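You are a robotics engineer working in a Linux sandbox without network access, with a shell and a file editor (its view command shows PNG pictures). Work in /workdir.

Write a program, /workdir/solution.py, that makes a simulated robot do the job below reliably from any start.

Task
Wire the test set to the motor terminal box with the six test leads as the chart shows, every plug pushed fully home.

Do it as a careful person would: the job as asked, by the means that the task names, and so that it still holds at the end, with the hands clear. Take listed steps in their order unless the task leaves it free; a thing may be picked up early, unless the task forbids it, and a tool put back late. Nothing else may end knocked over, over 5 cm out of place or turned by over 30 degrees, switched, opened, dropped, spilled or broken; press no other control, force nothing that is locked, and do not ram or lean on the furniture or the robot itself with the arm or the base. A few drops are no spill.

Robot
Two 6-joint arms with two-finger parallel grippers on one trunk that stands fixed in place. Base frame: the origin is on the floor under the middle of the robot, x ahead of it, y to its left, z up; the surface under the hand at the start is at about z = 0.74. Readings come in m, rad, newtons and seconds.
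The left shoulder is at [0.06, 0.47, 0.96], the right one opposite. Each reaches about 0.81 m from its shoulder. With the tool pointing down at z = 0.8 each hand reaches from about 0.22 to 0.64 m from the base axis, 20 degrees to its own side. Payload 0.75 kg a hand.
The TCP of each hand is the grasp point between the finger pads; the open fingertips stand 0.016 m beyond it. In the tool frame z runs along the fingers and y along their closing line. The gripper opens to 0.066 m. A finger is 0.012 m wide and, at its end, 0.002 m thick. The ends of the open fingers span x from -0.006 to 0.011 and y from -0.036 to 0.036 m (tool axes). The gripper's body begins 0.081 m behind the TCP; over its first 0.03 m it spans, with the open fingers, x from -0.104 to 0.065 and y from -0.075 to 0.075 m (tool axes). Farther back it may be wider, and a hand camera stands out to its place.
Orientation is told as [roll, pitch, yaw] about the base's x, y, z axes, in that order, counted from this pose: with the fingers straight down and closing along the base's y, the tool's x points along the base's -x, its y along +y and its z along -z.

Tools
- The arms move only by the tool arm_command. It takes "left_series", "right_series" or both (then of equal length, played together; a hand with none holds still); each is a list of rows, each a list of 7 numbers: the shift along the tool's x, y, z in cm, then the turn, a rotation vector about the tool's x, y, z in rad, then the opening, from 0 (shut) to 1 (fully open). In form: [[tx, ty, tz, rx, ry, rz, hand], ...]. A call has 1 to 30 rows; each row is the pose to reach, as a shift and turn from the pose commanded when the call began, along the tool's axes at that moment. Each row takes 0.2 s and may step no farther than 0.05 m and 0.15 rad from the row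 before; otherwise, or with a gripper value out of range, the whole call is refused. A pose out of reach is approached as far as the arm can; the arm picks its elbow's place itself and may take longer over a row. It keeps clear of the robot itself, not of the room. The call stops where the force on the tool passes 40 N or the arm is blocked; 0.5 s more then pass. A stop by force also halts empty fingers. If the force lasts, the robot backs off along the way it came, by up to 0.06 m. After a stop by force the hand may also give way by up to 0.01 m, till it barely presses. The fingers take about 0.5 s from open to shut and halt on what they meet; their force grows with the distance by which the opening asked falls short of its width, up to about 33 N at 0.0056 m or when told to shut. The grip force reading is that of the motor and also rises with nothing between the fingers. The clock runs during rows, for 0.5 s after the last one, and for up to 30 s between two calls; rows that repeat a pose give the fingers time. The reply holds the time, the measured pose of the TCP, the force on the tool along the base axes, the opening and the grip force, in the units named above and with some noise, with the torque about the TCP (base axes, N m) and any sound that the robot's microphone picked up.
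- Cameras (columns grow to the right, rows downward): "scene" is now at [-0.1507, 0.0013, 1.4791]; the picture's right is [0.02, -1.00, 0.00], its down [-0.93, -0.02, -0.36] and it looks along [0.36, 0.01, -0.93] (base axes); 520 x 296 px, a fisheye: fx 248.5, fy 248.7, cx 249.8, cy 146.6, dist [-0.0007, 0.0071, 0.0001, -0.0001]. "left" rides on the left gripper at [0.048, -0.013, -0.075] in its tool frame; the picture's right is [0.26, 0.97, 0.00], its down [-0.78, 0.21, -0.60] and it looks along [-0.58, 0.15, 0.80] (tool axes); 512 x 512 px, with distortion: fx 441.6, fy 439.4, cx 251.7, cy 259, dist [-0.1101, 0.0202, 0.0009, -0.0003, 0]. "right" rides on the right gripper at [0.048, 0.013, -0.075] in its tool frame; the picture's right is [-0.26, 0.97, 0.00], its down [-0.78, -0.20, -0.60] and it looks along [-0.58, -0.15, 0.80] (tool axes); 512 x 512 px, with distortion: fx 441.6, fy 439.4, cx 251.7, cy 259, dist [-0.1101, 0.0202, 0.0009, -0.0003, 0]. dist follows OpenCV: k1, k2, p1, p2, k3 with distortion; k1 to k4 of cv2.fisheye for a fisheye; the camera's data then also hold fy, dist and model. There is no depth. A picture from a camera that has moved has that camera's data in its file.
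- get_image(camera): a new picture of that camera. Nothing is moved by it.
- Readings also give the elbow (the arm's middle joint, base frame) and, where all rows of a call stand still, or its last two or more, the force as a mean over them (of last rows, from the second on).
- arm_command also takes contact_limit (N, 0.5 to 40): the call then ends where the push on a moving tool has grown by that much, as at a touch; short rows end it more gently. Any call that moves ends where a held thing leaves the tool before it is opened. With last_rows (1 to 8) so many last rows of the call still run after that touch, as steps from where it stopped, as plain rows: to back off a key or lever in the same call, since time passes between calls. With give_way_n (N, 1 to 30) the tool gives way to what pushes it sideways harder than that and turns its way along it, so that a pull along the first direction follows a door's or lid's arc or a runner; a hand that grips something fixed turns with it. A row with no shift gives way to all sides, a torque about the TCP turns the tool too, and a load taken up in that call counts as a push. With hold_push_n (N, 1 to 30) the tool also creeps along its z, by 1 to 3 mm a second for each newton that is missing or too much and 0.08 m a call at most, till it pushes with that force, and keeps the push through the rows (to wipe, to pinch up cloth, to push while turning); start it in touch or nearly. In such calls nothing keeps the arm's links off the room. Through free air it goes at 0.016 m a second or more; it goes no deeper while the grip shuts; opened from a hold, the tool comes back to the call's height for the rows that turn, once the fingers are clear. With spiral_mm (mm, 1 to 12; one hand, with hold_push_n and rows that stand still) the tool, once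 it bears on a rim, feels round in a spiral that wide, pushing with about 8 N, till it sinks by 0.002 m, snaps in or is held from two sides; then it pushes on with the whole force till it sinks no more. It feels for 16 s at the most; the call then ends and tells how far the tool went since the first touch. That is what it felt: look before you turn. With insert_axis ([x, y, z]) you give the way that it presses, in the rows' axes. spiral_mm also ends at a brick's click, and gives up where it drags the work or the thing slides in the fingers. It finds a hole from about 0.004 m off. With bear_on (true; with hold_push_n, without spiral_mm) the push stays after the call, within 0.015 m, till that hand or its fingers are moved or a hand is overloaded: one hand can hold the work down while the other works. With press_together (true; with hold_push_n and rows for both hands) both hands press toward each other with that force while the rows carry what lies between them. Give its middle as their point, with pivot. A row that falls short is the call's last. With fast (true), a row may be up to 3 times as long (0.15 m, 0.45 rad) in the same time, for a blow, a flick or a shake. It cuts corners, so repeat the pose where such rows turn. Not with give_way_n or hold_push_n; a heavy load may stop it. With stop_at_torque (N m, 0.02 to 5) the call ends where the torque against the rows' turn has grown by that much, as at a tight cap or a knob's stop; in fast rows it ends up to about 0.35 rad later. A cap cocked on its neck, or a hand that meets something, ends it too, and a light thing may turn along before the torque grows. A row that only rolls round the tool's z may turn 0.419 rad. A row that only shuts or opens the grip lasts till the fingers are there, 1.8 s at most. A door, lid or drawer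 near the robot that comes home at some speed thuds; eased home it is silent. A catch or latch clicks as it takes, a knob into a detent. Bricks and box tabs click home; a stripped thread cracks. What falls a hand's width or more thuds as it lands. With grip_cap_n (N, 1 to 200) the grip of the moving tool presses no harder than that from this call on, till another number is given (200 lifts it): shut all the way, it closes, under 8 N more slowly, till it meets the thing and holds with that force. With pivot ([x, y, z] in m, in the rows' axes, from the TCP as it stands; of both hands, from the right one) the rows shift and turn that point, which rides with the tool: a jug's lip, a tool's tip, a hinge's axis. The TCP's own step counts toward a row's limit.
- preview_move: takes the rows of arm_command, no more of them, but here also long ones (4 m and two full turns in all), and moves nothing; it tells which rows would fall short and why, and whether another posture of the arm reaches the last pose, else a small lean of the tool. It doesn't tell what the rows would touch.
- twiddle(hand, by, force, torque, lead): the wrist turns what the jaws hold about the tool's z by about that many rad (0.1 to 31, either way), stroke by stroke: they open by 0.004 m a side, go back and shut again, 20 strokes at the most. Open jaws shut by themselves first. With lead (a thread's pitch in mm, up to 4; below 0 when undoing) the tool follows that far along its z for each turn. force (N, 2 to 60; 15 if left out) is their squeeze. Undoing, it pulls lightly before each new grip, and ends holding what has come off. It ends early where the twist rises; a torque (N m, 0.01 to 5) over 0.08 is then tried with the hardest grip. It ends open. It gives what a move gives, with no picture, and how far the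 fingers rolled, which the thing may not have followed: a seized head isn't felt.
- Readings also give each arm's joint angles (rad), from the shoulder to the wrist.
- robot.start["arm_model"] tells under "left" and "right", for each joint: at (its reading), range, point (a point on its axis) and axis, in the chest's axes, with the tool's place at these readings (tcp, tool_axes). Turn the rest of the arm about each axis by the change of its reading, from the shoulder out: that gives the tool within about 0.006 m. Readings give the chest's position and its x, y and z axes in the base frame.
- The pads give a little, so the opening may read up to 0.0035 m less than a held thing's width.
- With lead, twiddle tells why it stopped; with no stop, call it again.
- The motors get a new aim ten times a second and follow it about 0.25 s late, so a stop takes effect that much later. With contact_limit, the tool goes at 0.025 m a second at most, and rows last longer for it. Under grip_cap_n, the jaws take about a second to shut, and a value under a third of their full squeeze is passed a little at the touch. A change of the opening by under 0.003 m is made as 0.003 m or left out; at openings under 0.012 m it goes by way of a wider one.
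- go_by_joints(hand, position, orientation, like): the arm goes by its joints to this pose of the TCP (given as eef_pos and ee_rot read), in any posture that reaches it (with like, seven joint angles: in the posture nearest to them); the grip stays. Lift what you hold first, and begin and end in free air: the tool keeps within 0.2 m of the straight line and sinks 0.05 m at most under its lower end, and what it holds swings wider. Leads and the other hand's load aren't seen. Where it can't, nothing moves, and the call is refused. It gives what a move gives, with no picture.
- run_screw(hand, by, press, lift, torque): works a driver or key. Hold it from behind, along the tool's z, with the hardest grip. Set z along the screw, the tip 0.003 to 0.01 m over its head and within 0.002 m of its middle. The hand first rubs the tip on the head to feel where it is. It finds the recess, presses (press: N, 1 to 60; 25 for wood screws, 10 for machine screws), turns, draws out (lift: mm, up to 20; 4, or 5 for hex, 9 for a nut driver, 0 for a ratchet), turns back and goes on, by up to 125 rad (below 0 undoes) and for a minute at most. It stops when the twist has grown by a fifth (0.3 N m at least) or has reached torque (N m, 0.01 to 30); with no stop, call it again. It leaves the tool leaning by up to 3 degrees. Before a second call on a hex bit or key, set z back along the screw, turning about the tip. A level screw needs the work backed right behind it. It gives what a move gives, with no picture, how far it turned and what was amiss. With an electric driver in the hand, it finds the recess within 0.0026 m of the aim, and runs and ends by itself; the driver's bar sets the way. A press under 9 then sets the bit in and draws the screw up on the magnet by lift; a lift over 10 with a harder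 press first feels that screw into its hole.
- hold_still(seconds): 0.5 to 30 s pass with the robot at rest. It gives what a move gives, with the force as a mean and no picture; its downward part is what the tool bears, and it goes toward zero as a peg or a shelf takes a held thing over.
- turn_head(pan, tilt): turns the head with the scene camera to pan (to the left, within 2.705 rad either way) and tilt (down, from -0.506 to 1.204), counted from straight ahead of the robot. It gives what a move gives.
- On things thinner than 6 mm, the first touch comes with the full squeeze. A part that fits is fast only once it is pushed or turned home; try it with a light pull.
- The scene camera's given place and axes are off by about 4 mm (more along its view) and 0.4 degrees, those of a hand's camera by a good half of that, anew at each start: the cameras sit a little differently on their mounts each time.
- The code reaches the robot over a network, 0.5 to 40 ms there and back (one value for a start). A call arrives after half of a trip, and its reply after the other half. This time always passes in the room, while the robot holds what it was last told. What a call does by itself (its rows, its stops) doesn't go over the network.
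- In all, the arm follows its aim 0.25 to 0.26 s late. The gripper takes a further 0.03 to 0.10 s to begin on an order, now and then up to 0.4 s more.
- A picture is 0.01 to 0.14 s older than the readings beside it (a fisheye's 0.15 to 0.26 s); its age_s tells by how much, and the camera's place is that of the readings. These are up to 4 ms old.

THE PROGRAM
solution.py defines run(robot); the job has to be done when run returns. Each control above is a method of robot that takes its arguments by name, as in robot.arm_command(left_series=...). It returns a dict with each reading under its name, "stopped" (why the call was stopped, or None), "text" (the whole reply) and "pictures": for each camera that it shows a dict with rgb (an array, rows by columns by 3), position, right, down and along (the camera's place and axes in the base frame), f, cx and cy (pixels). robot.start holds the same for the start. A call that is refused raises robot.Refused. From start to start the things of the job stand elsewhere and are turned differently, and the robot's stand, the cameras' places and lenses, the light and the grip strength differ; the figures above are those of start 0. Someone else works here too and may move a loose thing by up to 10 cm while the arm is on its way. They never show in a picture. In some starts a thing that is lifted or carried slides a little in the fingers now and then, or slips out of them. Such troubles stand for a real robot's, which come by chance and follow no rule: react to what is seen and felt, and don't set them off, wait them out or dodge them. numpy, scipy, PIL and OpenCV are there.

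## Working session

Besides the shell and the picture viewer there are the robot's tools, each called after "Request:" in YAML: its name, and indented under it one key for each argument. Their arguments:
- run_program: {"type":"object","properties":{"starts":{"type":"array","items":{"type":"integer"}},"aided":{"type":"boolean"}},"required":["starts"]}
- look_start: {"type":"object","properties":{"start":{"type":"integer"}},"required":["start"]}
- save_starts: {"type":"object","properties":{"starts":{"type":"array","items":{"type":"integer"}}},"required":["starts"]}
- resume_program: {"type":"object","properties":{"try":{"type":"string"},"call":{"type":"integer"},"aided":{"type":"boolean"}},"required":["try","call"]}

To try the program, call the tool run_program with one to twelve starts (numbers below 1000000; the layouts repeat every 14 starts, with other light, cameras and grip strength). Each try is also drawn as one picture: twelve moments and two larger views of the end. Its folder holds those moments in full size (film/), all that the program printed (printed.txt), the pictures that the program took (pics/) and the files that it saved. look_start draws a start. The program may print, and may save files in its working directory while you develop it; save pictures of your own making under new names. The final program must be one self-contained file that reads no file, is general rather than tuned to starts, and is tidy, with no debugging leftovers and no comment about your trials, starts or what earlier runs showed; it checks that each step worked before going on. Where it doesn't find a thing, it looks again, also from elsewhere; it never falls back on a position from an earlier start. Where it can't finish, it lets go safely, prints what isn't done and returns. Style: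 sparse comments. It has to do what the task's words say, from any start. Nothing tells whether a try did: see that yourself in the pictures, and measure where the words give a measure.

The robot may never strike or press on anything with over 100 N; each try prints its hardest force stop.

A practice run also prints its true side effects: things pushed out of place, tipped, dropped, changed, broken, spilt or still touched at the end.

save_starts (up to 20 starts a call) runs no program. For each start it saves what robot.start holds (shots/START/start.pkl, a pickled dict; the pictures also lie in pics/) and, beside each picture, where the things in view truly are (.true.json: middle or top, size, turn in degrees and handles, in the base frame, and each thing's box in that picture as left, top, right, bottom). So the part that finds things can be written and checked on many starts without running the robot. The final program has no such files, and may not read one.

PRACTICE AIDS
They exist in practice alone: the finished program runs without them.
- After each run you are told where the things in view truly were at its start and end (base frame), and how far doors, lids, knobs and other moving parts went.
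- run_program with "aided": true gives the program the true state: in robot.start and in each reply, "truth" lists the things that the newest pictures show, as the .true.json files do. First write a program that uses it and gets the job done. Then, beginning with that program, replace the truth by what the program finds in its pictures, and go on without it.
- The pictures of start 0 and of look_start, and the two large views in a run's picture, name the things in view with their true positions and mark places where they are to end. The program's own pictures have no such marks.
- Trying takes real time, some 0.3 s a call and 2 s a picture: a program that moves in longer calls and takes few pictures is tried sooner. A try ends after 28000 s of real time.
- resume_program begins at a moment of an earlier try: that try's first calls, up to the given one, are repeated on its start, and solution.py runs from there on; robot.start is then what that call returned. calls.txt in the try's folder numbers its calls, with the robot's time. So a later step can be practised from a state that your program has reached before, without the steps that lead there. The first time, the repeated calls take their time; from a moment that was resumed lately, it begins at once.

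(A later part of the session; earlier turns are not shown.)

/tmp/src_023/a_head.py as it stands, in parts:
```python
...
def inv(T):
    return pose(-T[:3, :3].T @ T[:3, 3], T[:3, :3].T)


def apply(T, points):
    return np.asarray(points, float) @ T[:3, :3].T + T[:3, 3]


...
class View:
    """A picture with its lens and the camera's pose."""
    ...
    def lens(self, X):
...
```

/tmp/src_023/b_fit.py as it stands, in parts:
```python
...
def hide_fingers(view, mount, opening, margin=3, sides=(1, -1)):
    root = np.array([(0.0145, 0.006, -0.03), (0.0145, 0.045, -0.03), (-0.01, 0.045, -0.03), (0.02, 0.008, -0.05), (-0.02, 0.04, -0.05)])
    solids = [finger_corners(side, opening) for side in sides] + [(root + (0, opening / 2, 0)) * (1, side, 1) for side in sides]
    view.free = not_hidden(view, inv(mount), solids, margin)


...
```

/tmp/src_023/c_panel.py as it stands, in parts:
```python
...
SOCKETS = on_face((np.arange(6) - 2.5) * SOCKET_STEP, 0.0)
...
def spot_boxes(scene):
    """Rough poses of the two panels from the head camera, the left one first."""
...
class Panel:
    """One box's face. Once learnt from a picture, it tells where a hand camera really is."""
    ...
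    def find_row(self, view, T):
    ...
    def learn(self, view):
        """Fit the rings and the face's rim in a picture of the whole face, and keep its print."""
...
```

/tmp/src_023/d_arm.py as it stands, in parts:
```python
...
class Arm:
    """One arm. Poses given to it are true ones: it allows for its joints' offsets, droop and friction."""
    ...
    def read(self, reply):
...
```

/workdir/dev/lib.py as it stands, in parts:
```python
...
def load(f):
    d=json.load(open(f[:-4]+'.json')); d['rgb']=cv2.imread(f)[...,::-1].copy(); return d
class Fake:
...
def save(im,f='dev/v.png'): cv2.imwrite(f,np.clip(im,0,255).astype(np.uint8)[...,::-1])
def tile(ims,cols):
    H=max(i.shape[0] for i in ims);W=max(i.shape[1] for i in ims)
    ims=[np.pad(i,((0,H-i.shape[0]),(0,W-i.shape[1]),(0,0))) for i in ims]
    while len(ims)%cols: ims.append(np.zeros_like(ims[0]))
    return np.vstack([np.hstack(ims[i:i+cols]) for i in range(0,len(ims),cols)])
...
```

View /workdir/dev/v.png

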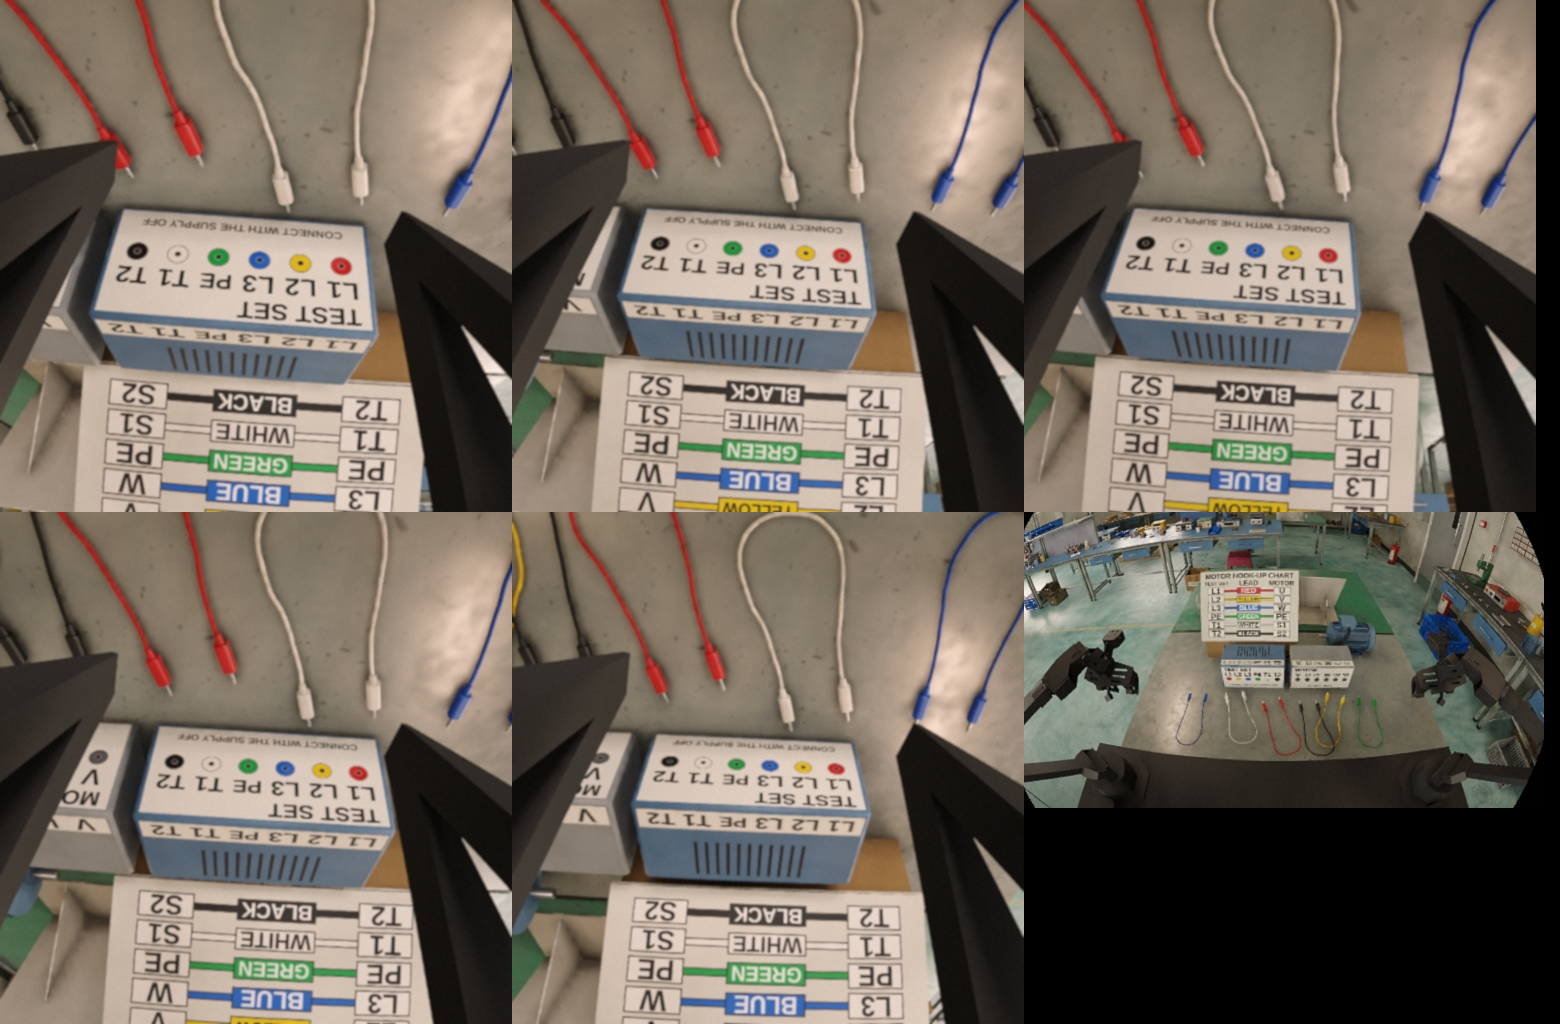

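```bash
cd /workdir && cat src/a_head.py src/b_fit.py && sed -n 1,224p src/d_arm.py
```

```text
"""Wire the test set to the motor terminal box as the hook-up chart shows."""
import contextlib
import copy
import functools
import itertools

import cv2
import numpy as np
from scipy import ndimage as ndi
from scipy.optimize import least_squares, linear_sum_assignment
from scipy.spatial.transform import Rotation

TABLE = 0.74
SIDE = {"left": 1, "right": -1}
JAW = 0.066

# Panel frame: origin mid socket row, x into the box, y to the left, z up.
SOCKET_STEP, SOCKET_HEIGHT, RING = 0.038, 0.055, 0.010
FACE_HALF, FACE_TOP, FACE_BOTTOM = 0.119, 0.064, 0.049
BOX_HALF, BOX_HEIGHT, BOX_DEPTH = 0.125, 0.125, 0.125

# Plug frame: origin mid body, x towards the pin, z up.
BODY_HALF, BODY_RADIUS, PIN_END, PIN_RADIUS, BOOT_END = 0.016, 0.0064, 0.033, 0.0017, -0.0285
HOME = PIN_END - BODY_HALF

rad = np.radians


class Setback(Exception):
    """A step did not work out; the job may try it another way."""


class Snag(Setback):
    """The hand was held back, or has caught a cable."""


class Impasse(Setback):
    """Trying again at once would not help."""


# ---------------------------------------------------------------- geometry

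def pose(position=(0, 0, 0), rotation=None):
    T = np.eye(4)
    T[:3, 3] = position
    if rotation is not None:
        T[:3, :3] = rotation
    return T


def tidy(T):
    return pose(T[:3, 3], Rotation.from_matrix(T[:3, :3]).as_matrix())


def inv(T):
    return pose(-T[:3, :3].T @ T[:3, 3], T[:3, :3].T)


def apply(T, points):
    return np.asarray(points, float) @ T[:3, :3].T + T[:3, 3]


def turn(vector):
    return cv2.Rodrigues(np.array(vector, float))[0]


def turn_of(R):
    return Rotation.from_matrix(R[:3, :3]).as_rotvec()


def nudge(x):
    return pose(x[:3], turn(x[3:6]))


def gap(A, B):
    """Shift and turn from pose A to pose B, in the outer axes."""
    return np.r_[B[:3, 3] - A[:3, 3], turn_of(B[:3, :3] @ A[:3, :3].T)]


def blend(A, B, share):
    d = gap(A, B) * share
    return pose(A[:3, 3] + d[:3], turn(d[3:]) @ A[:3, :3])


def shifted(T, shift):
    return pose(T[:3, 3] + shift, T[:3, :3])


def flat(x, y, z, yaw):
    return pose((x, y, z), turn((0, 0, yaw)))


def yaw_of(T):
    return np.arctan2(T[1, 0], T[0, 0])


def wrap(angle):
    return (angle + np.pi) % (2 * np.pi) - np.pi


DOWN = np.diag([-1.0, 1.0, -1.0])


def tool_axes(lean, yaw=0.0, roll=0.0):
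    """Fingers down, then leaning so that they point ahead, then rolled and yawed."""
    return turn((0, 0, yaw)) @ turn((roll, 0, 0)) @ turn((0, -lean, 0)) @ DOWN


# ---------------------------------------------------------------- pictures

class View:
    """A picture with its lens and the camera's pose."""

    def __init__(self, data):
        self.rgb = np.asarray(data["rgb"])[..., :3].astype(np.float32)
        axes = np.array([data["right"], data["down"], data["along"]], float).T
        self.told = pose(data["position"], Rotation.from_matrix(axes).as_matrix())
        self.pose = self.told
        self.K = np.array([[data["f"], 0, data["cx"]], [0, data.get("fy", data["f"]), data["cy"]], [0, 0, 1.0]])
        self.dist = np.array(data.get("dist", np.zeros(5)), float)
        self.fisheye = data.get("model") == "fisheye"
        self.free = np.ones(self.rgb.shape[:2], np.float32)

    def lens(self, X):
        depth = np.maximum(X[..., 2], 1e-3)
        x, y, k = X[..., 0] / depth, X[..., 1] / depth, self.dist
        r2 = x * x + y * y
        if self.fisheye:
            r = np.sqrt(r2) + 1e-9
            t = np.arctan(r)
            g = t * np.polyval([k[3], k[2], k[1], k[0], 1], t * t) / r
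            u, v = x * g, y * g
        else:
            g = np.polyval([k[4], k[1], k[0], 1], np.minimum(r2, 2))
            u = x * g + 2 * k[2] * x * y + k[3] * np.minimum(r2 + 2 * x * x, 6)
            v = y * g + 2 * k[3] * x * y + k[2] * np.minimum(r2 + 2 * y * y, 6)
        return np.stack([u * self.K[0, 0] + self.K[0, 2], v * self.K[1, 1] + self.K[1, 2]], -1)

    def pixels(self, points):
        return self.lens(apply(inv(self.pose), points))

    def rays(self, uv):
        n = cv2.undistortPointsIter(np.asarray(uv, float).reshape(-1, 1, 2), self.K, self.dist, None, None, (3, 20, 1e-6))
        return np.c_[n.reshape(-1, 2), np.ones(len(n))]


def sample(image, uv):
    uv = np.clip(uv, -1e4, 1e4).astype(np.float32)
    if uv.ndim == 2:
        return sample(image, uv[None])[0]
    return cv2.remap(image, uv[..., 0], uv[..., 1], cv2.INTER_LINEAR)


def blur(image, sigma):
    return cv2.GaussianBlur(image, (0, 0), sigma)


def correlate(image, template, mask=None):
    score = cv2.matchTemplate(image, template, cv2.TM_CCOEFF_NORMED, mask=mask)
    score[~np.isfinite(score) | (np.abs(score) > 1.01)] = 0
    return score


def peak_offset(before, at, after):
    return np.clip(0.5 * (before - after) / np.minimum(before - 2 * at + after, -1e-9), -1, 1)


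def peak(score):
    """Column, row and height of the highest value, to a fraction of a cell."""
    r, c = np.unravel_index(score.argmax(), score.shape)
    dc = peak_offset(*score[r, c - 1:c + 2]) if 0 < c < score.shape[1] - 1 else 0
    dr = peak_offset(*score[r - 1:r + 2, c]) if 0 < r < score.shape[0] - 1 else 0
    return c + dc, r + dr, score[r, c]


# ---------------------------------------------------------------- fitting models to pictures

def solve_pose(view, T, points, found, normals, prior, spread, about, noise=1.0):
    """Robustly move T (thing in the camera frame) till its points lie on the lines found.

    spread tells how far T may stray from the prior, along and around the axes of the frame `about`.
    """
    def residuals(M):
        stray = gap(np.eye(4), inv(about) @ M @ inv(prior) @ about)
        return ((view.lens(apply(M, points)) - found) * normals).sum(1) / noise, stray / spread

    T, prior, about = (tidy(M) for M in (T, prior, about))
    moves = [about @ nudge(step) @ inv(about) for step in np.eye(6) * 1e-5]
    for width in (8, 4, 2, 1, 1, 1):
        miss, stray = residuals(T)
        r = np.r_[miss, stray]
        J = np.array([np.concatenate(residuals(M @ T)) - r for M in moves]).T / 1e-5
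        weight = np.r_[1 / (1 + (miss / width) ** 2), np.ones(6)]
        T = about @ nudge(-np.linalg.solve(J.T * weight @ J, J.T * weight @ r)) @ inv(about) @ T
    return T, np.abs(residuals(T)[0]) * noise


def outline(view, T, corners, spacing=3.0):
    """Points along the silhouette of a convex solid, with their outward normals in the picture."""
    uv = view.lens(apply(T, corners))
    ring = cv2.convexHull(uv.astype(np.float32), returnPoints=False).ravel()
    ring = np.r_[ring, ring[0]]
    steps = np.diff(uv[ring], axis=0)
    run = np.r_[0, np.cumsum(np.linalg.norm(steps, axis=1) + 1e-9)]
    at = np.arange(spacing / 2, run[-1], spacing)
    points = np.stack([np.interp(at, run, corners[ring, k]) for k in range(3)], 1)
    side = steps[np.searchsorted(run, at) - 1]
    normals = np.c_[side[:, 1], -side[:, 0]] / np.linalg.norm(side, axis=1, keepdims=True)
    normals *= np.sign(((view.lens(apply(T, points)) - uv.mean(0)) * normals).sum(1, keepdims=True))
    return points, normals


def find_edges(free, image, uv, normals, reach, polarity=0):
    """The strongest edge within reach along each normal: its place and strength (0 where hidden).

    polarity 1 asks for an edge that gets darker outward, -1 for brighter, 0 for any change of colour.
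    """
    step = max(0.5, reach / 16)
    offsets = np.arange(-reach - 2 * step, reach + 2.1 * step, step)
    line = uv[:, None] + normals[:, None] * offsets[None, :, None]
    along = normals[:, None, ::-1] * [1, -1]
    profile = sum(sample(image, line + k * along) for k in (-1, 0, 1)) / 3
    slope = ndi.gaussian_filter1d(profile, max(1.0, 0.8 / step), axis=1, order=1) / step
    slope = np.maximum(-polarity * slope, 0) if polarity else np.sqrt((slope ** 2).mean(2))
    seen = sample(free, line) > 0.99
    rated = slope * np.exp(-0.5 * (offsets / reach) ** 2) * seen
    crest = (slope[:, 1:-1] >= slope[:, :-2]) & (slope[:, 1:-1] >= slope[:, 2:])
    k = (rated[:, 1:-1] * crest).argmax(1) + 1
    i = np.arange(len(k))
    shift = offsets[k] + step * peak_offset(slope[i, k - 1], slope[i, k], slope[i, k + 1])
    usable = crest[i, k - 1] & seen[i, k - 1] & seen[i, k + 1] & seen[:, len(offsets) // 2]
    return uv + normals * shift[:, None], slope[i, k] * usable


def finger_corners(side, opening, back=-0.045):
    """The wedge of one finger in the tool frame."""
    points = []
    for z in np.linspace(0.0165, back, 5):
        up = 0.0165 - z
        for x in (0.0069 + 0.195 * up, -0.0036 - 0.39 * up):
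            points += [(x, side * (opening / 2 + out), z) for out in (0.115 * up, 0.0012 + 0.46 * up)]
    return np.array(points)


def not_hidden(view, T, solids, margin=3):
    """A mask of what these convex solids, at pose T in the camera frame, leave to be seen."""
    mask = np.zeros(view.free.shape, np.uint8)
    for corners in solids:
        cv2.fillConvexPoly(mask, cv2.convexHull(view.lens(apply(T, corners)).round().astype(np.int32)), 1)
    return 1 - cv2.dilate(mask, np.ones((2 * margin + 1,) * 2, np.uint8)).astype(np.float32)


def hide_fingers(view, mount, opening, margin=3, sides=(1, -1)):
    root = np.array([(0.0145, 0.006, -0.03), (0.0145, 0.045, -0.03), (-0.01, 0.045, -0.03), (0.02, 0.008, -0.05), (-0.02, 0.04, -0.05)])
    solids = [finger_corners(side, opening) for side in sides] + [(root + (0, opening / 2, 0)) * (1, side, 1) for side in sides]
    view.free = not_hidden(view, inv(mount), solids, margin)


def fit_mount(views, mount, opening):
    """Where the camera really sits on its hand, from the fingertips in these pictures; also the share of their outline found."""
    view, prior, fits = views[0], inv(mount), []
    image = np.mean([np.log(v.rgb.mean(2) + 20) for v in views], 0) * 100
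    for shift in itertools.product((0, -0.004, 0.004), (0, -0.004, 0.004), [0]):
        T = shifted(prior, shift)
        for reach in (20, 10, 4, 2):
            parts = [outline(view, T, finger_corners(side, opening), 2.0) for side in (1, -1)]
            points, normals = (np.vstack(x) for x in zip(*parts))
            uv = view.lens(apply(T, points))
            found, strength = find_edges(np.ones_like(view.free), image, uv, normals, reach, -1)
            shown = (points[:, 2] > -0.004) & (np.abs(uv - np.array(image.shape[::-1]) / 2).max(1) < 0.48 * len(image))
            keep = shown & (strength > 2)
            if keep.sum() < 60:
                break
            T, miss = solve_pose(view, T, points[keep], found[keep], normals[keep], prior, np.r_[[0.003] * 3, [2e-4] * 3], np.eye(4))
        else:
            fits.append((inv(T), (strength[keep] * (miss < 1.5)).sum() / shown.sum(), (miss < 1.5).sum() / shown.sum()))
    return max(fits, key=lambda fit: fit[1], default=(mount, 0, 0))[::2]


# ---------------------------------------------------------------- arms

class Arm:
    """One arm. Poses given to it are true ones: it allows for its joints' offsets, droop and friction."""

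    JOINTS = [0, 1, 3, 4, 5, 6]
    FRICTION = np.array([0.0065, 0.013, 0.008, 0.002, 0.002, 0.003])
    STIFFNESS = np.array([90.0, 200.0, 240.0, 70.0, 110.0, 50.0])

    def __init__(self, robot, name):
        self.robot, self.name, self.side = robot, name, SIDE[name]
        start = robot.start
        model, chest = start["arm_model"][name], pose(start["chest position"], np.array(start["chest axes"]).T)
        self.zero = np.array(model["at"])[self.JOINTS]
        self.limits = np.array(model["range"])[self.JOINTS]
        self.points = apply(chest, model["point"])[self.JOINTS]
        self.axes = np.array(model["axis"])[self.JOINTS] @ chest[:3, :3].T
        self.axes /= np.linalg.norm(self.axes, axis=1, keepdims=True)
        self.home = chest @ pose(model["tcp"], Rotation.from_matrix(np.array(model["tool_axes"]).T).as_matrix())
        self.offset = np.zeros(6)
        self.offsets = []
        self.trim = np.zeros((2, 6))
        self.snapped = False
        self.read(start)
        self.told_mount = self.mount = inv(self.reading) @ View(start["pictures"][name]).told
        self.grip = min(1.0, self.opening / JAW)
        self.resync()

    def forward(self, q):
        """Tool pose, Jacobian and joint positions."""
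        T, axes, points = np.eye(4), [], []
        for axis, point, angle in zip(self.axes, self.points, q - self.zero):
            axes.append(T[:3, :3] @ axis)
            points.append(T[:3, :3] @ point + T[:3, 3])
            R = turn(axis * angle)
            T = T @ pose(point - R @ point, R)
        T, axes, points = T @ self.home, np.array(axes), np.array(points)
        return T, np.vstack([np.cross(axes, T[:3, 3] - points).T, axes.T]), points

    def inverse(self, T, q):
        q = np.array(q, float)
        for _ in range(40):
            now, J, _ = self.forward(q)
            miss = gap(now, T)
            if np.abs(miss).max() < 2e-6:
                break
            step = np.linalg.solve(J.T @ J + 1e-6 * np.eye(6), J.T @ miss)
            q += step / max(1, np.abs(step).max() / 0.3)
        return q, np.abs(miss).max() < 1e-3

    def posture(self, T, elbow=0.6):
        """Joint angles for a tool pose, if it is within easy reach and clear of the wrist's dead point."""
        wrist = apply(T @ inv(self.home), self.points[4]) - self.points[1]
        longest = np.linalg.norm(np.diff(self.points[[1, 2, 4]], axis=0), axis=1).sum()
        if np.linalg.norm(wrist) > longest:
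            return None
        swing = -self.side * np.arctan2(wrist[1], wrist[0])
        heading = self.side * np.arctan2(-T[0, 1], T[1, 1])
        for roll in (0, 2 * np.pi):
            twist = wrap(swing + heading)
            q, solved = self.inverse(T, (swing, 0.3, 1.6, 0, 1.0, twist - roll * np.sign(twist)))
            inside = (q > self.limits[:, 0] + 0.08).all() and (q < self.limits[:, 1] - 0.08).all()
            if solved and inside and q[2] > elbow and abs(q[3]) < 1.6 and q[4] > 0.22:
                return q
        return None

    def drawn_in(self, tool):
        """This pose, moved towards the shoulder as far as it takes to be within easy reach."""
        way = (self.points[1] - tool[:3, 3]) * (1, 1, 0)
        poses = (shifted(tool, way / np.linalg.norm(way) * distance) for distance in np.arange(0, 0.11, 0.02))
        return next((T for T in poses if self.posture(T, 0.5) is not None), tool)

    def droop(self, q):
        """How far the aim must lead each joint to bear the arm's weight."""
        T, _, points = self.forward(q)
        out = np.cross(self.axes[0] * np.sign(self.axes[0, 2]), turn(self.axes[0] * (q[0] - self.zero[0])) @ self.axes[1]) * -1
        elbow, wrist, tool = ((p - points[1]) @ out for p in (points[2], points[4], T[:3, 3]))
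        return np.array([0, -0.012 * elbow - 0.028 * wrist - 0.008 * tool, -0.022 * (wrist - elbow) - 0.006 * (tool - elbow), 0, 0, 0])

    def read(self, reply):
        name = self.name
        self.reading = pose(reply[name + "_eef_pos"], Rotation.from_euler("xyz", reply[name + "_ee_rot"]).as_matrix() @ DOWN)
        joints = np.array(reply[name + "_joint angles"])[self.JOINTS]
        self.q, solved = self.inverse(self.reading, joints)
        if not solved or np.abs(self.q - joints).max() > 0.05:
            self.q = joints
        self.opening = reply[name + "_opening"]
        self.force = np.array(reply.get(name + "_mean force", reply[name + "_ft_force"]))

    def resync(self):
        self.aim = self.forward(self.q + self.droop(self.q))[0]

    @property
    def tool(self):
        return self.forward(self.q + self.offset)[0]

    def look(self):
        reply = self.robot.get_image(camera=self.name)
        self.listen(reply)
        view = View(reply["pictures"][self.name])
        self.reading = view.told @ inv(self.told_mount)
        q, solved = self.inverse(self.reading, self.q)
        if solved and np.abs(q - self.q).max() < 0.05:
            self.q = q
        view.pose = self.tool @ self.mount
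        hide_fingers(view, self.mount, self.opening)
        dbg_view(self, view)
        return view

    def correct(self, view, camera):
        """Take a camera pose that was measured in a picture as the true one."""
        view.pose = camera
        for _ in range(3):
            T, J, _ = self.forward(self.q + self.offset)
            J = J * np.r_[1, 1, 1, 0.1, 0.1, 0.1][:, None]
            miss = gap(T, camera @ inv(self.mount)) * np.r_[1, 1, 1, 0.1, 0.1, 0.1]
            self.offset += np.linalg.solve(J.T @ J + 1e-6 * np.eye(6), J.T @ miss - 1e-6 * self.offset)
        if not self.offsets or np.abs(self.q - self.offsets[-1][0]).max() > 0.25:
            self.offsets.append((self.q, self.offset.copy()))

    def expect(self, tool):
        """Take the joint offsets that were measured in postures like this pose's."""
        q = self.posture(tool, 0.35)
        if self.offsets and q is not None:
            postures, offsets = map(np.array, zip(*self.offsets))
            weights = np.exp(-(((postures - q) * (1, 1, 1, 0.5, 0.5, 0.3)) ** 2).sum(1) / 0.18) + 0.01
            self.offset = weights @ offsets / weights.sum()

    def send(self, aims, grip=None):
        """Play commanded poses as rows; tells whether the arm was stopped or fell short."""
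        self.grip = self.grip if grip is None else grip
        for first in range(0, len(aims), 30):
            batch = [inv(self.aim) @ T for T in aims[first:first + 30]]
            rows = [[*(100 * T[:3, 3]).tolist(), *turn_of(T).tolist(), float(self.grip)] for T in batch]
            try:
                reply = self.robot.arm_command(**{self.name + "_series": rows})
            except self.robot.Refused as refusal:
                raise Setback(f"a move was refused: {refusal}")
            self.aim = tidy(self.aim @ batch[-1])
            self.read(reply)
            self.listen(reply)
            dbg_move(self, reply)
            if reply["stopped"] or "out of reach" in reply["text"]:
                self.resync()
                return True
        return False

    def listen(self, reply):
        self.snapped |= any(line.startswith("heard") and "snap" in line for line in reply["text"].splitlines())

    def lead(self, q, way):
        """The aim's lead on each joint that just slides it the given way (-1, 0 or 1)."""
        edges = self.droop(q) + self.trim + np.outer((-1, 1), self.FRICTION)
        return edges.mean(0) + way * (edges[1] - edges[0]) / 2

    def route(self, goals, step=0.04):
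        """True joint angles along straight lines through these tool poses, or None."""
        path = [self.q + self.offset]
        for goal in goals:
            first, last = path[-1], self.posture(goal, 0.35)
            start = self.forward(first)[0]
            if last is None:
                last, solved = self.inverse(goal, first)
                if not solved or np.abs(last - first).max() > 0.8:
                    return None
            count = int(max(np.linalg.norm(goal[:3, 3] - start[:3, 3]) / step, np.abs(last - first).max() / 0.15)) + 1
            for share in np.arange(1, count + 1) / count:
                seed = first + share * (last - first)
                q, solved = self.inverse(pose(blend(start, goal, share)[:3, 3], self.forward(seed)[0][:3, :3]), seed)
                path.append(q if solved and np.abs(q - seed).max() < 0.8 else seed)
        return path

    def move(self, *goals, grip=None, step=0.04, rest=2, learn=True):
        path = self.route(goals, step)
        if path is None:
            raise Setback(f"the {self.name} hand cannot reach {goals[-1][:3, 3].round(2)}")
        joints = np.array(path) - self.offset
        aims = [self.forward(q + self.lead(q, np.clip((q - before) / 0.002, -1, 1)))[0] for before, q in zip(joints, joints[1:])]
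        if self.send(self.spaced(aims) + aims[-1:] * rest, grip):
            raise Snag(f"the {self.name} hand met something")
        if learn:
            self.learn_friction(joints[-2], joints[-1])

    def creep(self, goal, push=(0, 0, 0), learn=True):
        """A short, exact step that also bears on something with the given force at the pads."""
        q, solved = self.inverse(goal, self.q + self.offset)
        if not solved:
            raise Setback(f"the {self.name} hand cannot reach {goal[:3, 3].round(2)}")
        before, q = self.q, q - self.offset
        strain = self.forward(q)[1].T @ np.r_[push, np.cross(goal[:3, :3] @ PAD, push)] / self.STIFFNESS
        aim = self.forward(q + self.lead(q, np.clip((q - before) / 0.001, -1, 1)) + strain)[0]
        stopped = self.send(self.spaced([blend(self.aim, aim, 0.5), aim]) + [aim] * 2)
        dbg("creep", (q - before) * 1e3, (q - self.q) * 1e3)
        if learn and not stopped:
            self.learn_friction(before, q, 0.6)
        return stopped

    def spaced(self, aims):
        rows = [self.aim]
        for T in aims:
            d, first = gap(rows[-1], T), rows[-1]
            count = int(max(np.linalg.norm(d[:3]) / 0.048, np.linalg.norm(d[3:]) / 0.14)) + 1
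            rows += [blend(first, T, (k + 1) / count) for k in range(count)]
        return rows[1:]

    def learn_friction(self, before, wanted, gain=0.5):
        slid = wanted - before
        for j in np.flatnonzero((np.abs(slid) > 0.001) & (np.abs(wanted - self.q).max() < 0.05)):
            change = gain * np.clip(wanted[j] - self.q[j], -0.01, 0.01)
            self.trim[:, j] += 0.3 * change
            self.trim[int(slid[j] > 0), j] += 0.7 * change
        self.trim = self.trim.clip(-0.04, 0.04)

    def set_grip(self, width, rest=2):
        self.send([self.aim] * rest, min(1.0, width / JAW))

    def aimed_at(self, target, distance, lean, yaw, through=(0, 0, 0.016)):
        """The tool pose that shows the target at this distance, in line with a point of the tool."""
        eye = self.mount[:3, 3]
        ray = (through - eye) / np.linalg.norm(through - eye)
        R = tool_axes(lean, yaw)
        return pose(target - R @ (eye + distance * ray), R)
```

```bash
cd /workdir && ls dev && cat dev/build.py && grep -h "^.*learn" runs/023_start*/log.txt | head -40
```

```text
aid.py
base.py
build.py
cam.py
dbg.py
dry.py
e1.py
e2.py
e3.py
e4.py
e5.py
ev_find.py
fing.py
id1.py
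id2.py
id3.py
kin.py
lg.sh
lib.py
m_hand0.png
m_hand12.png
m_hand4.png
m_hand8.png
m_scene.png
mkresume.py
mont.py
mt.py
ov.py
pan0.py
pan1.py
pp.pkl
pushes.py
relearn.py
rows.npy
runlib.py
show.py
t1.py
t10.py
t11.py
t12.py
t13.py
t14.py
t15.py
t16.py
t2.py
t20.py
t21.py
t22.py
t23.py
t24.py
t25.py
t26.py
t27.py
t28.py
t29.py
t3.py
t30.py
t31.py
t32.py
t33.py
t34.py
t35.py
t36.py
t37.py
t38.py
t39.py
t4.py
t40.py
t41.py
t5.py
t6.py
t7.py
t8.py
t9.py
trk.py
v.png
v2.png
x_collect.py
import sys,glob,re
# usage: build.py [final | dev [extra.py]]
mode=sys.argv[1]
text="".join(open(f).read() for f in sorted(glob.glob('/workdir/src/*.py')))
if mode=='final':
    text="".join(l for l in text.splitlines(True) if not re.match(r'\s*dbg\w*\(',l))
    text=text.rstrip()+"\n"
else:
    text+="\n"+open('/workdir/dev/dbg.py').read()
    for f in sys.argv[2:]: text+="\n"+open(f).read()
    text+='''
_run = run
def run(robot):
    import traceback
    try: _run(_Spy(robot))
    except Exception: dbg(traceback.format_exc()); print(traceback.format_exc()[-900:])
    finally: dbg_save()
'''
compile(text,'solution.py','exec')
open('/workdir/solution.py','w').write(text)
print(len(text.splitlines()),'lines')
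[6] learn [1.  1.  1.  1.  0.  1.  1.  1.  0.5 1. ] 0.1198 0.9843
[8] learn [1. 1. 1. 1. 0. 1. 1. 1. 1. 1.] 0.1124 1
[16] learn [1.  1.  1.  1.  1.  1.  1.  1.  1.  0.2] 0.09994 0.9898
[18] learn [1. 1. 1. 1. 1. 1. 1. 1. 1. 1.] 0.1074 1
[6] learn [1. 1. 1. 1. 0. 1. 1. 1. 1. 1.] 0.09358 1
[14] learn [1.  1.  1.  1.  1.  1.  1.  1.  1.  0.3] 0.07962 0.9867
[6] learn [1. 1. 1. 1. 0. 1. 1. 1. 1. 1.] 0.07035 1
[14] learn [1.  1.  1.  1.  1.  1.  1.  1.  1.  0.1] 0.1016 0.9867
[16] learn [1. 1. 1. 1. 1. 1. 1. 1. 1. 1.] 0.07271 1
[6] learn [1.  1.  1.  1.  0.  1.  1.  1.  0.1 1. ] 0.1094 0.9837
[8] learn [1. 1. 1. 1. 0. 1. 1. 1. 1. 1.] 0.1367 1
[16] learn [1.  1.  1.  1.  1.  1.  1.  1.  0.5 1. ] 0.07896 0.9977
[6] learn [1. 1. 1. 1. 0. 1. 1. 1. 1. 1.] 0.09794 1
[14] learn [1.  1.  1.  1.  1.  0.8 0.9 1.  1.  0.1] 0.1075 0.9533
[16] learn [1. 1. 1. 1. 1. 1. 1. 1. 1. 1.] 0.1192 1
[6] learn [1. 1. 1. 1. 0. 1. 1. 1. 1. 1.] 0.07904 1
[14] learn [1.  1.  1.  1.  1.  1.  1.  1.  1.  0.3] 0.07166 0.9822
[16] learn [1. 1. 1. 1. 1. 1. 1. 1. 1. 1.] 0.06802 1
[6] learn [1.  1.  1.  1.  0.  0.6 1.  1.  1.  1. ] 0.1123 1
[14] learn [1. 1. 1. 1. 1. 1. 1. 1. 1. 1.] 0.0812 1
[6] learn [1.  1.  1.  1.  0.  1.  1.  1.  1.  0.5] 0.09132 0.9937
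[14] learn [1. 1. 1. 1. 1. 1. 1. 1. 1. 1.] 0.1671 1
[6] learn [1.  1.  1.  1.  0.  1.  1.  1.  1.  0.1] 0.07097 0.9786
[8] learn [1.  1.  1.  1.  0.  1.  1.  1.  1.  0.3] 0.07279 0.9894
[16] learn [1.  1.  1.  1.  1.  1.  1.  1.  0.7 1. ] 0.08532 0.9965
[6] learn [1. 1. 1. 1. 0. 1. 1. 1. 1. 1.] 0.07455 1
[14] learn [1. 1. 1. 1. 1. 1. 1. 1. 1. 1.] 0.06228 1
[6] learn [1.  1.  1.  1.  0.  1.  1.  1.  1.  0.9] 0.06949 1
[14] learn [1. 1. 1. 1. 1. 1. 1. 1. 1. 1.] 0.0834 1
[6] learn [1.  1.  1.  1.  0.  1.  1.  1.  0.5 1. ] 0.1089 0.9927
[14] learn [1.  1.  1.  1.  1.  1.  1.  1.  1.  0.1] 0.08015 0.9735
[16] learn [1. 1. 1. 1. 1. 1. 1. 1. 1. 1.] 0.09253 1
```

```bash
cd /workdir && cat dev/relearn.py; cat dev/runlib.py; cat dev/lib.py | head -60; ls shots | wc -l; ls runs | sed 's/_start.*//' | sort | uniq -c
```

```text
exec(open('/workdir/dev/runlib.py').read())
import re
def panels_of(R):
    """Re-learn the panels of a run from its pictures."""
    log=open(R.dir+'/log.txt').read()
    x=np.array(re.search(r'panels \[[^\]]*\] \[([^\]]*)\]',log).group(1).split(),float).reshape(2,3)
    ns=[int(n) for n in re.findall(r'\[(\d+)\] learn',log)]
    P=[Panel(flat(a,b,TABLE+SOCKET_HEIGHT,c)) for a,b,c in x]
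    for k,name in enumerate(SIDE):
        n=[n for n in ns if R.vev[n]['arm']==name][-1]; v=R.view(n); v.pose=R.vev[n]['pose']
        assert P[k].learn(v)
    return P
def overlay(v,P,T,sc=1.0):
    im=cv2.resize(255*(v.rgb/255)**0.7,None,fx=sc,fy=sc); im[cv2.resize(v.free,im.shape[1::-1])<0.5]*=(0.6,0.6,1)
    for u in v.lens(apply(T,P.marks))*sc:
        x,y=u.round().astype(int)
        if 0<=x<im.shape[1] and 0<=y<im.shape[0]: im[y:y+2,x:x+2]=(255,0,0)
    return im[::-1,::-1]
exec(open('/workdir/dev/lib.py').read())
class Run:
    def __init__(s,name):
        s.dir=sorted(glob.glob(f'/workdir/runs/{name}*'))[0]; s.ev=pickle.load(open(s.dir+'/ev.pkl','rb'))
        files=[f for f in sorted(glob.glob(s.dir+'/pics/*.png'),key=lambda f:int(os.path.basename(f).split('_')[0])) if 'scene' not in f and not os.path.basename(f).startswith('000')]
        s.vev=[e for e in s.ev if e['kind']=='view']; s.files={e['n']:f for e,f in zip(s.vev,files)}; s.vev={e['n']:e for e in s.vev}
        if len(files)!=len(s.vev): print('mismatch',len(files),len(s.vev))
    def view(s,n):
        e=s.vev[n]; v=View(load(s.files[n])); v.pose=e.get('final',e['pose']); v.mount=e['mount']; v.opening=e['opening']; hide_fingers(v,e['mount'],e['opening']); return v
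    def data(s,n,kind): return [e for e in s.ev if e['n']==n and e['kind']==kind]

def show(name,ns,cols=4,sc=0.8,box=None,gamma=0.7):
    R=Run(name) if isinstance(name,str) else name; out=[]
    for n in ns:
        v=R.view(n); im=cv2.resize(255*(v.rgb/255)**gamma,None,fx=sc,fy=sc,interpolation=cv2.INTER_CUBIC if sc>1 else cv2.INTER_AREA)
        for d in R.data(n,'fit')[-1:]: draw(v,d['T'],im,(0,255,0) if d.get('colour')!='green' else (255,0,255),sc)
        im=im[::-1,::-1]
        if box: im=im[int(box[1]*sc):int(box[3]*sc),int(box[0]*sc):int(box[2]*sc)]
        im=np.ascontiguousarray(im.clip(0,255).astype(np.uint8)); cv2.putText(im,str(n),(5,20),0,0.7,(255,0,255),2); out.append(im)
    save(tile(out,cols))

_view=Run.view
def _patched(s,n):
    v=_view(s,n)
    if s.dir.endswith('014_start12') and v.mount[1,3]<0 and n>16:
        v.old=v.mount; v.mount=pickle.load(open('/tmp/mounts.pkl','rb'))[('014_start12',0)]; hide_fingers(v,v.mount,v.opening)
    return v
Run.view=_patched
import glob, json, pickle, os
os.chdir('/workdir')
for _f in sorted(glob.glob('src/*.py'))+['dev/dbg.py']: exec(compile(open(_f).read(),_f,'exec'))
np.set_printoptions(suppress=True,precision=4,linewidth=200)
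def load(f):
    d=json.load(open(f[:-4]+'.json')); d['rgb']=cv2.imread(f)[...,::-1].copy(); return d
class Fake:
    def __init__(s,i): s.start=pickle.load(open(f'shots/{i}/start.pkl','rb'))
def save(im,f='dev/v.png'): cv2.imwrite(f,np.clip(im,0,255).astype(np.uint8)[...,::-1])
def tile(ims,cols):
    H=max(i.shape[0] for i in ims);W=max(i.shape[1] for i in ims)
    ims=[np.pad(i,((0,H-i.shape[0]),(0,W-i.shape[1]),(0,0))) for i in ims]
    while len(ims)%cols: ims.append(np.zeros_like(ims[0]))
    return np.vstack([np.hstack(ims[i:i+cols]) for i in range(0,len(ims),cols)])
def draw(v,T,im=None,col=(255,0,255),sc=1):
    im=v.rgb.copy() if im is None else im
    p,n,k=plug_outline(v,T)
    for u in (v.lens(apply(T,p))+0.5)*sc-0.5:
        x,y=u.round().astype(int)
        if 0<=x<im.shape[1] and 0<=y<im.shape[0]: im[y:y+2,x:x+2]=col
    return im
def crop(v,T,half=60,sc=3,col=(255,0,255)):
    im=cv2.resize(v.rgb,None,fx=sc,fy=sc,interpolation=cv2.INTER_CUBIC); draw(v,T,im,col,sc)
    x,y=(v.lens(T[:3,3])*sc).astype(int); h=half*sc
    return np.pad(im,((h,h),(h,h),(0,0)))[y:y+2*h,x:x+2*h][::-1,::-1]
16
      1 002
      1 003
      3 004
      1 005
      1 006
      1 007
      1 008
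      1 009
      1 010
      6 011
      6 012
      1 013
     12 014
     12 015
      1 017
     12 018
      1 020
      1 021
      1 022
     12 023
     12 024
```

```bash
cd /workdir && cat > dev/t42.py <<'E'
exec(open('/workdir/dev/runlib.py').read())
import sys
def dbg(*a): print(*a)
d='runs/024_start103/pics/'
scene=View(load(d+'005_scene.png'))
boxes=spot_boxes(scene)
f=Fake(0)
arm=Arm(f,'left')
out=[]
for n in ['008','010','012','014','017']:
    v=View(load(d+n+'_left.png')); hide_fingers(v,arm.mount,0.066)
    P=Panel(boxes[0]); prior=inv(v.pose)@P.pose
    row=P.find_row(v,prior); print(n,'row',None if row is None else row.round().tolist())
    print(P.learn(v))
    im=v.rgb.copy(); im[v.free<0.5]*=(0.6,0.6,1)
    for u in v.lens(apply(prior,SOCKETS)): cv2.circle(im,tuple(u.round().astype(int).tolist()),3,(255,0,255),1)
    if row is not None:
        for u in row: cv2.circle(im,tuple(u.round().astype(int).tolist()),3,(0,255,255),1)
    out.append(im)
save(tile(out,3))
E
python dev/t42.py
```

```text
box 0.7885765 [ 0.524 -0.187  0.795] 0.0
box 0.7599321 [0.528 0.085 0.795] 0.0
008 row [[341.0, 266.0], [300.0, 262.0], [258.0, 260.0], [218.0, 256.0], [177.0, 254.0], [137.0, 250.0]]
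learn [0.7  1.   0.5  0.95 0.   0.6  1.   1.   1.   1.  ] 0.14819440346493812 1.0
False
010 row [[329.0, 255.0], [293.0, 253.0], [257.0, 250.0], [220.0, 248.0], [184.0, 245.0], [147.0, 243.0]]
learn [0.7  1.   0.5  0.85 0.   0.55 1.   1.   1.   1.  ] 0.15802230622785485 1.0
False
012 row [[304.0, 255.0], [267.0, 253.0], [230.0, 250.0], [194.0, 247.0], [157.0, 245.0], [122.0, 242.0]]
learn [0.7  1.   0.5  0.8  0.   0.55 1.   1.   1.   1.  ] 0.16468900440580486 1.0
False
014 row [[358.0, 261.0], [322.0, 258.0], [285.0, 256.0], [247.0, 253.0], [211.0, 251.0], [174.0, 250.0]]
learn [1.   1.   0.65 0.7  0.   0.6  1.   1.   0.   1.  ] 0.17991165688121746 0.97752905
False
017 row [[324.0, 256.0], [290.0, 255.0], [258.0, 253.0], [224.0, 252.0], [191.0, 250.0], [157.0, 249.0]]
learn [0.75 1.   0.4  0.9  0.   0.5  1.   1.   1.   1.  ] 0.16567542773574795 1.0
False
```

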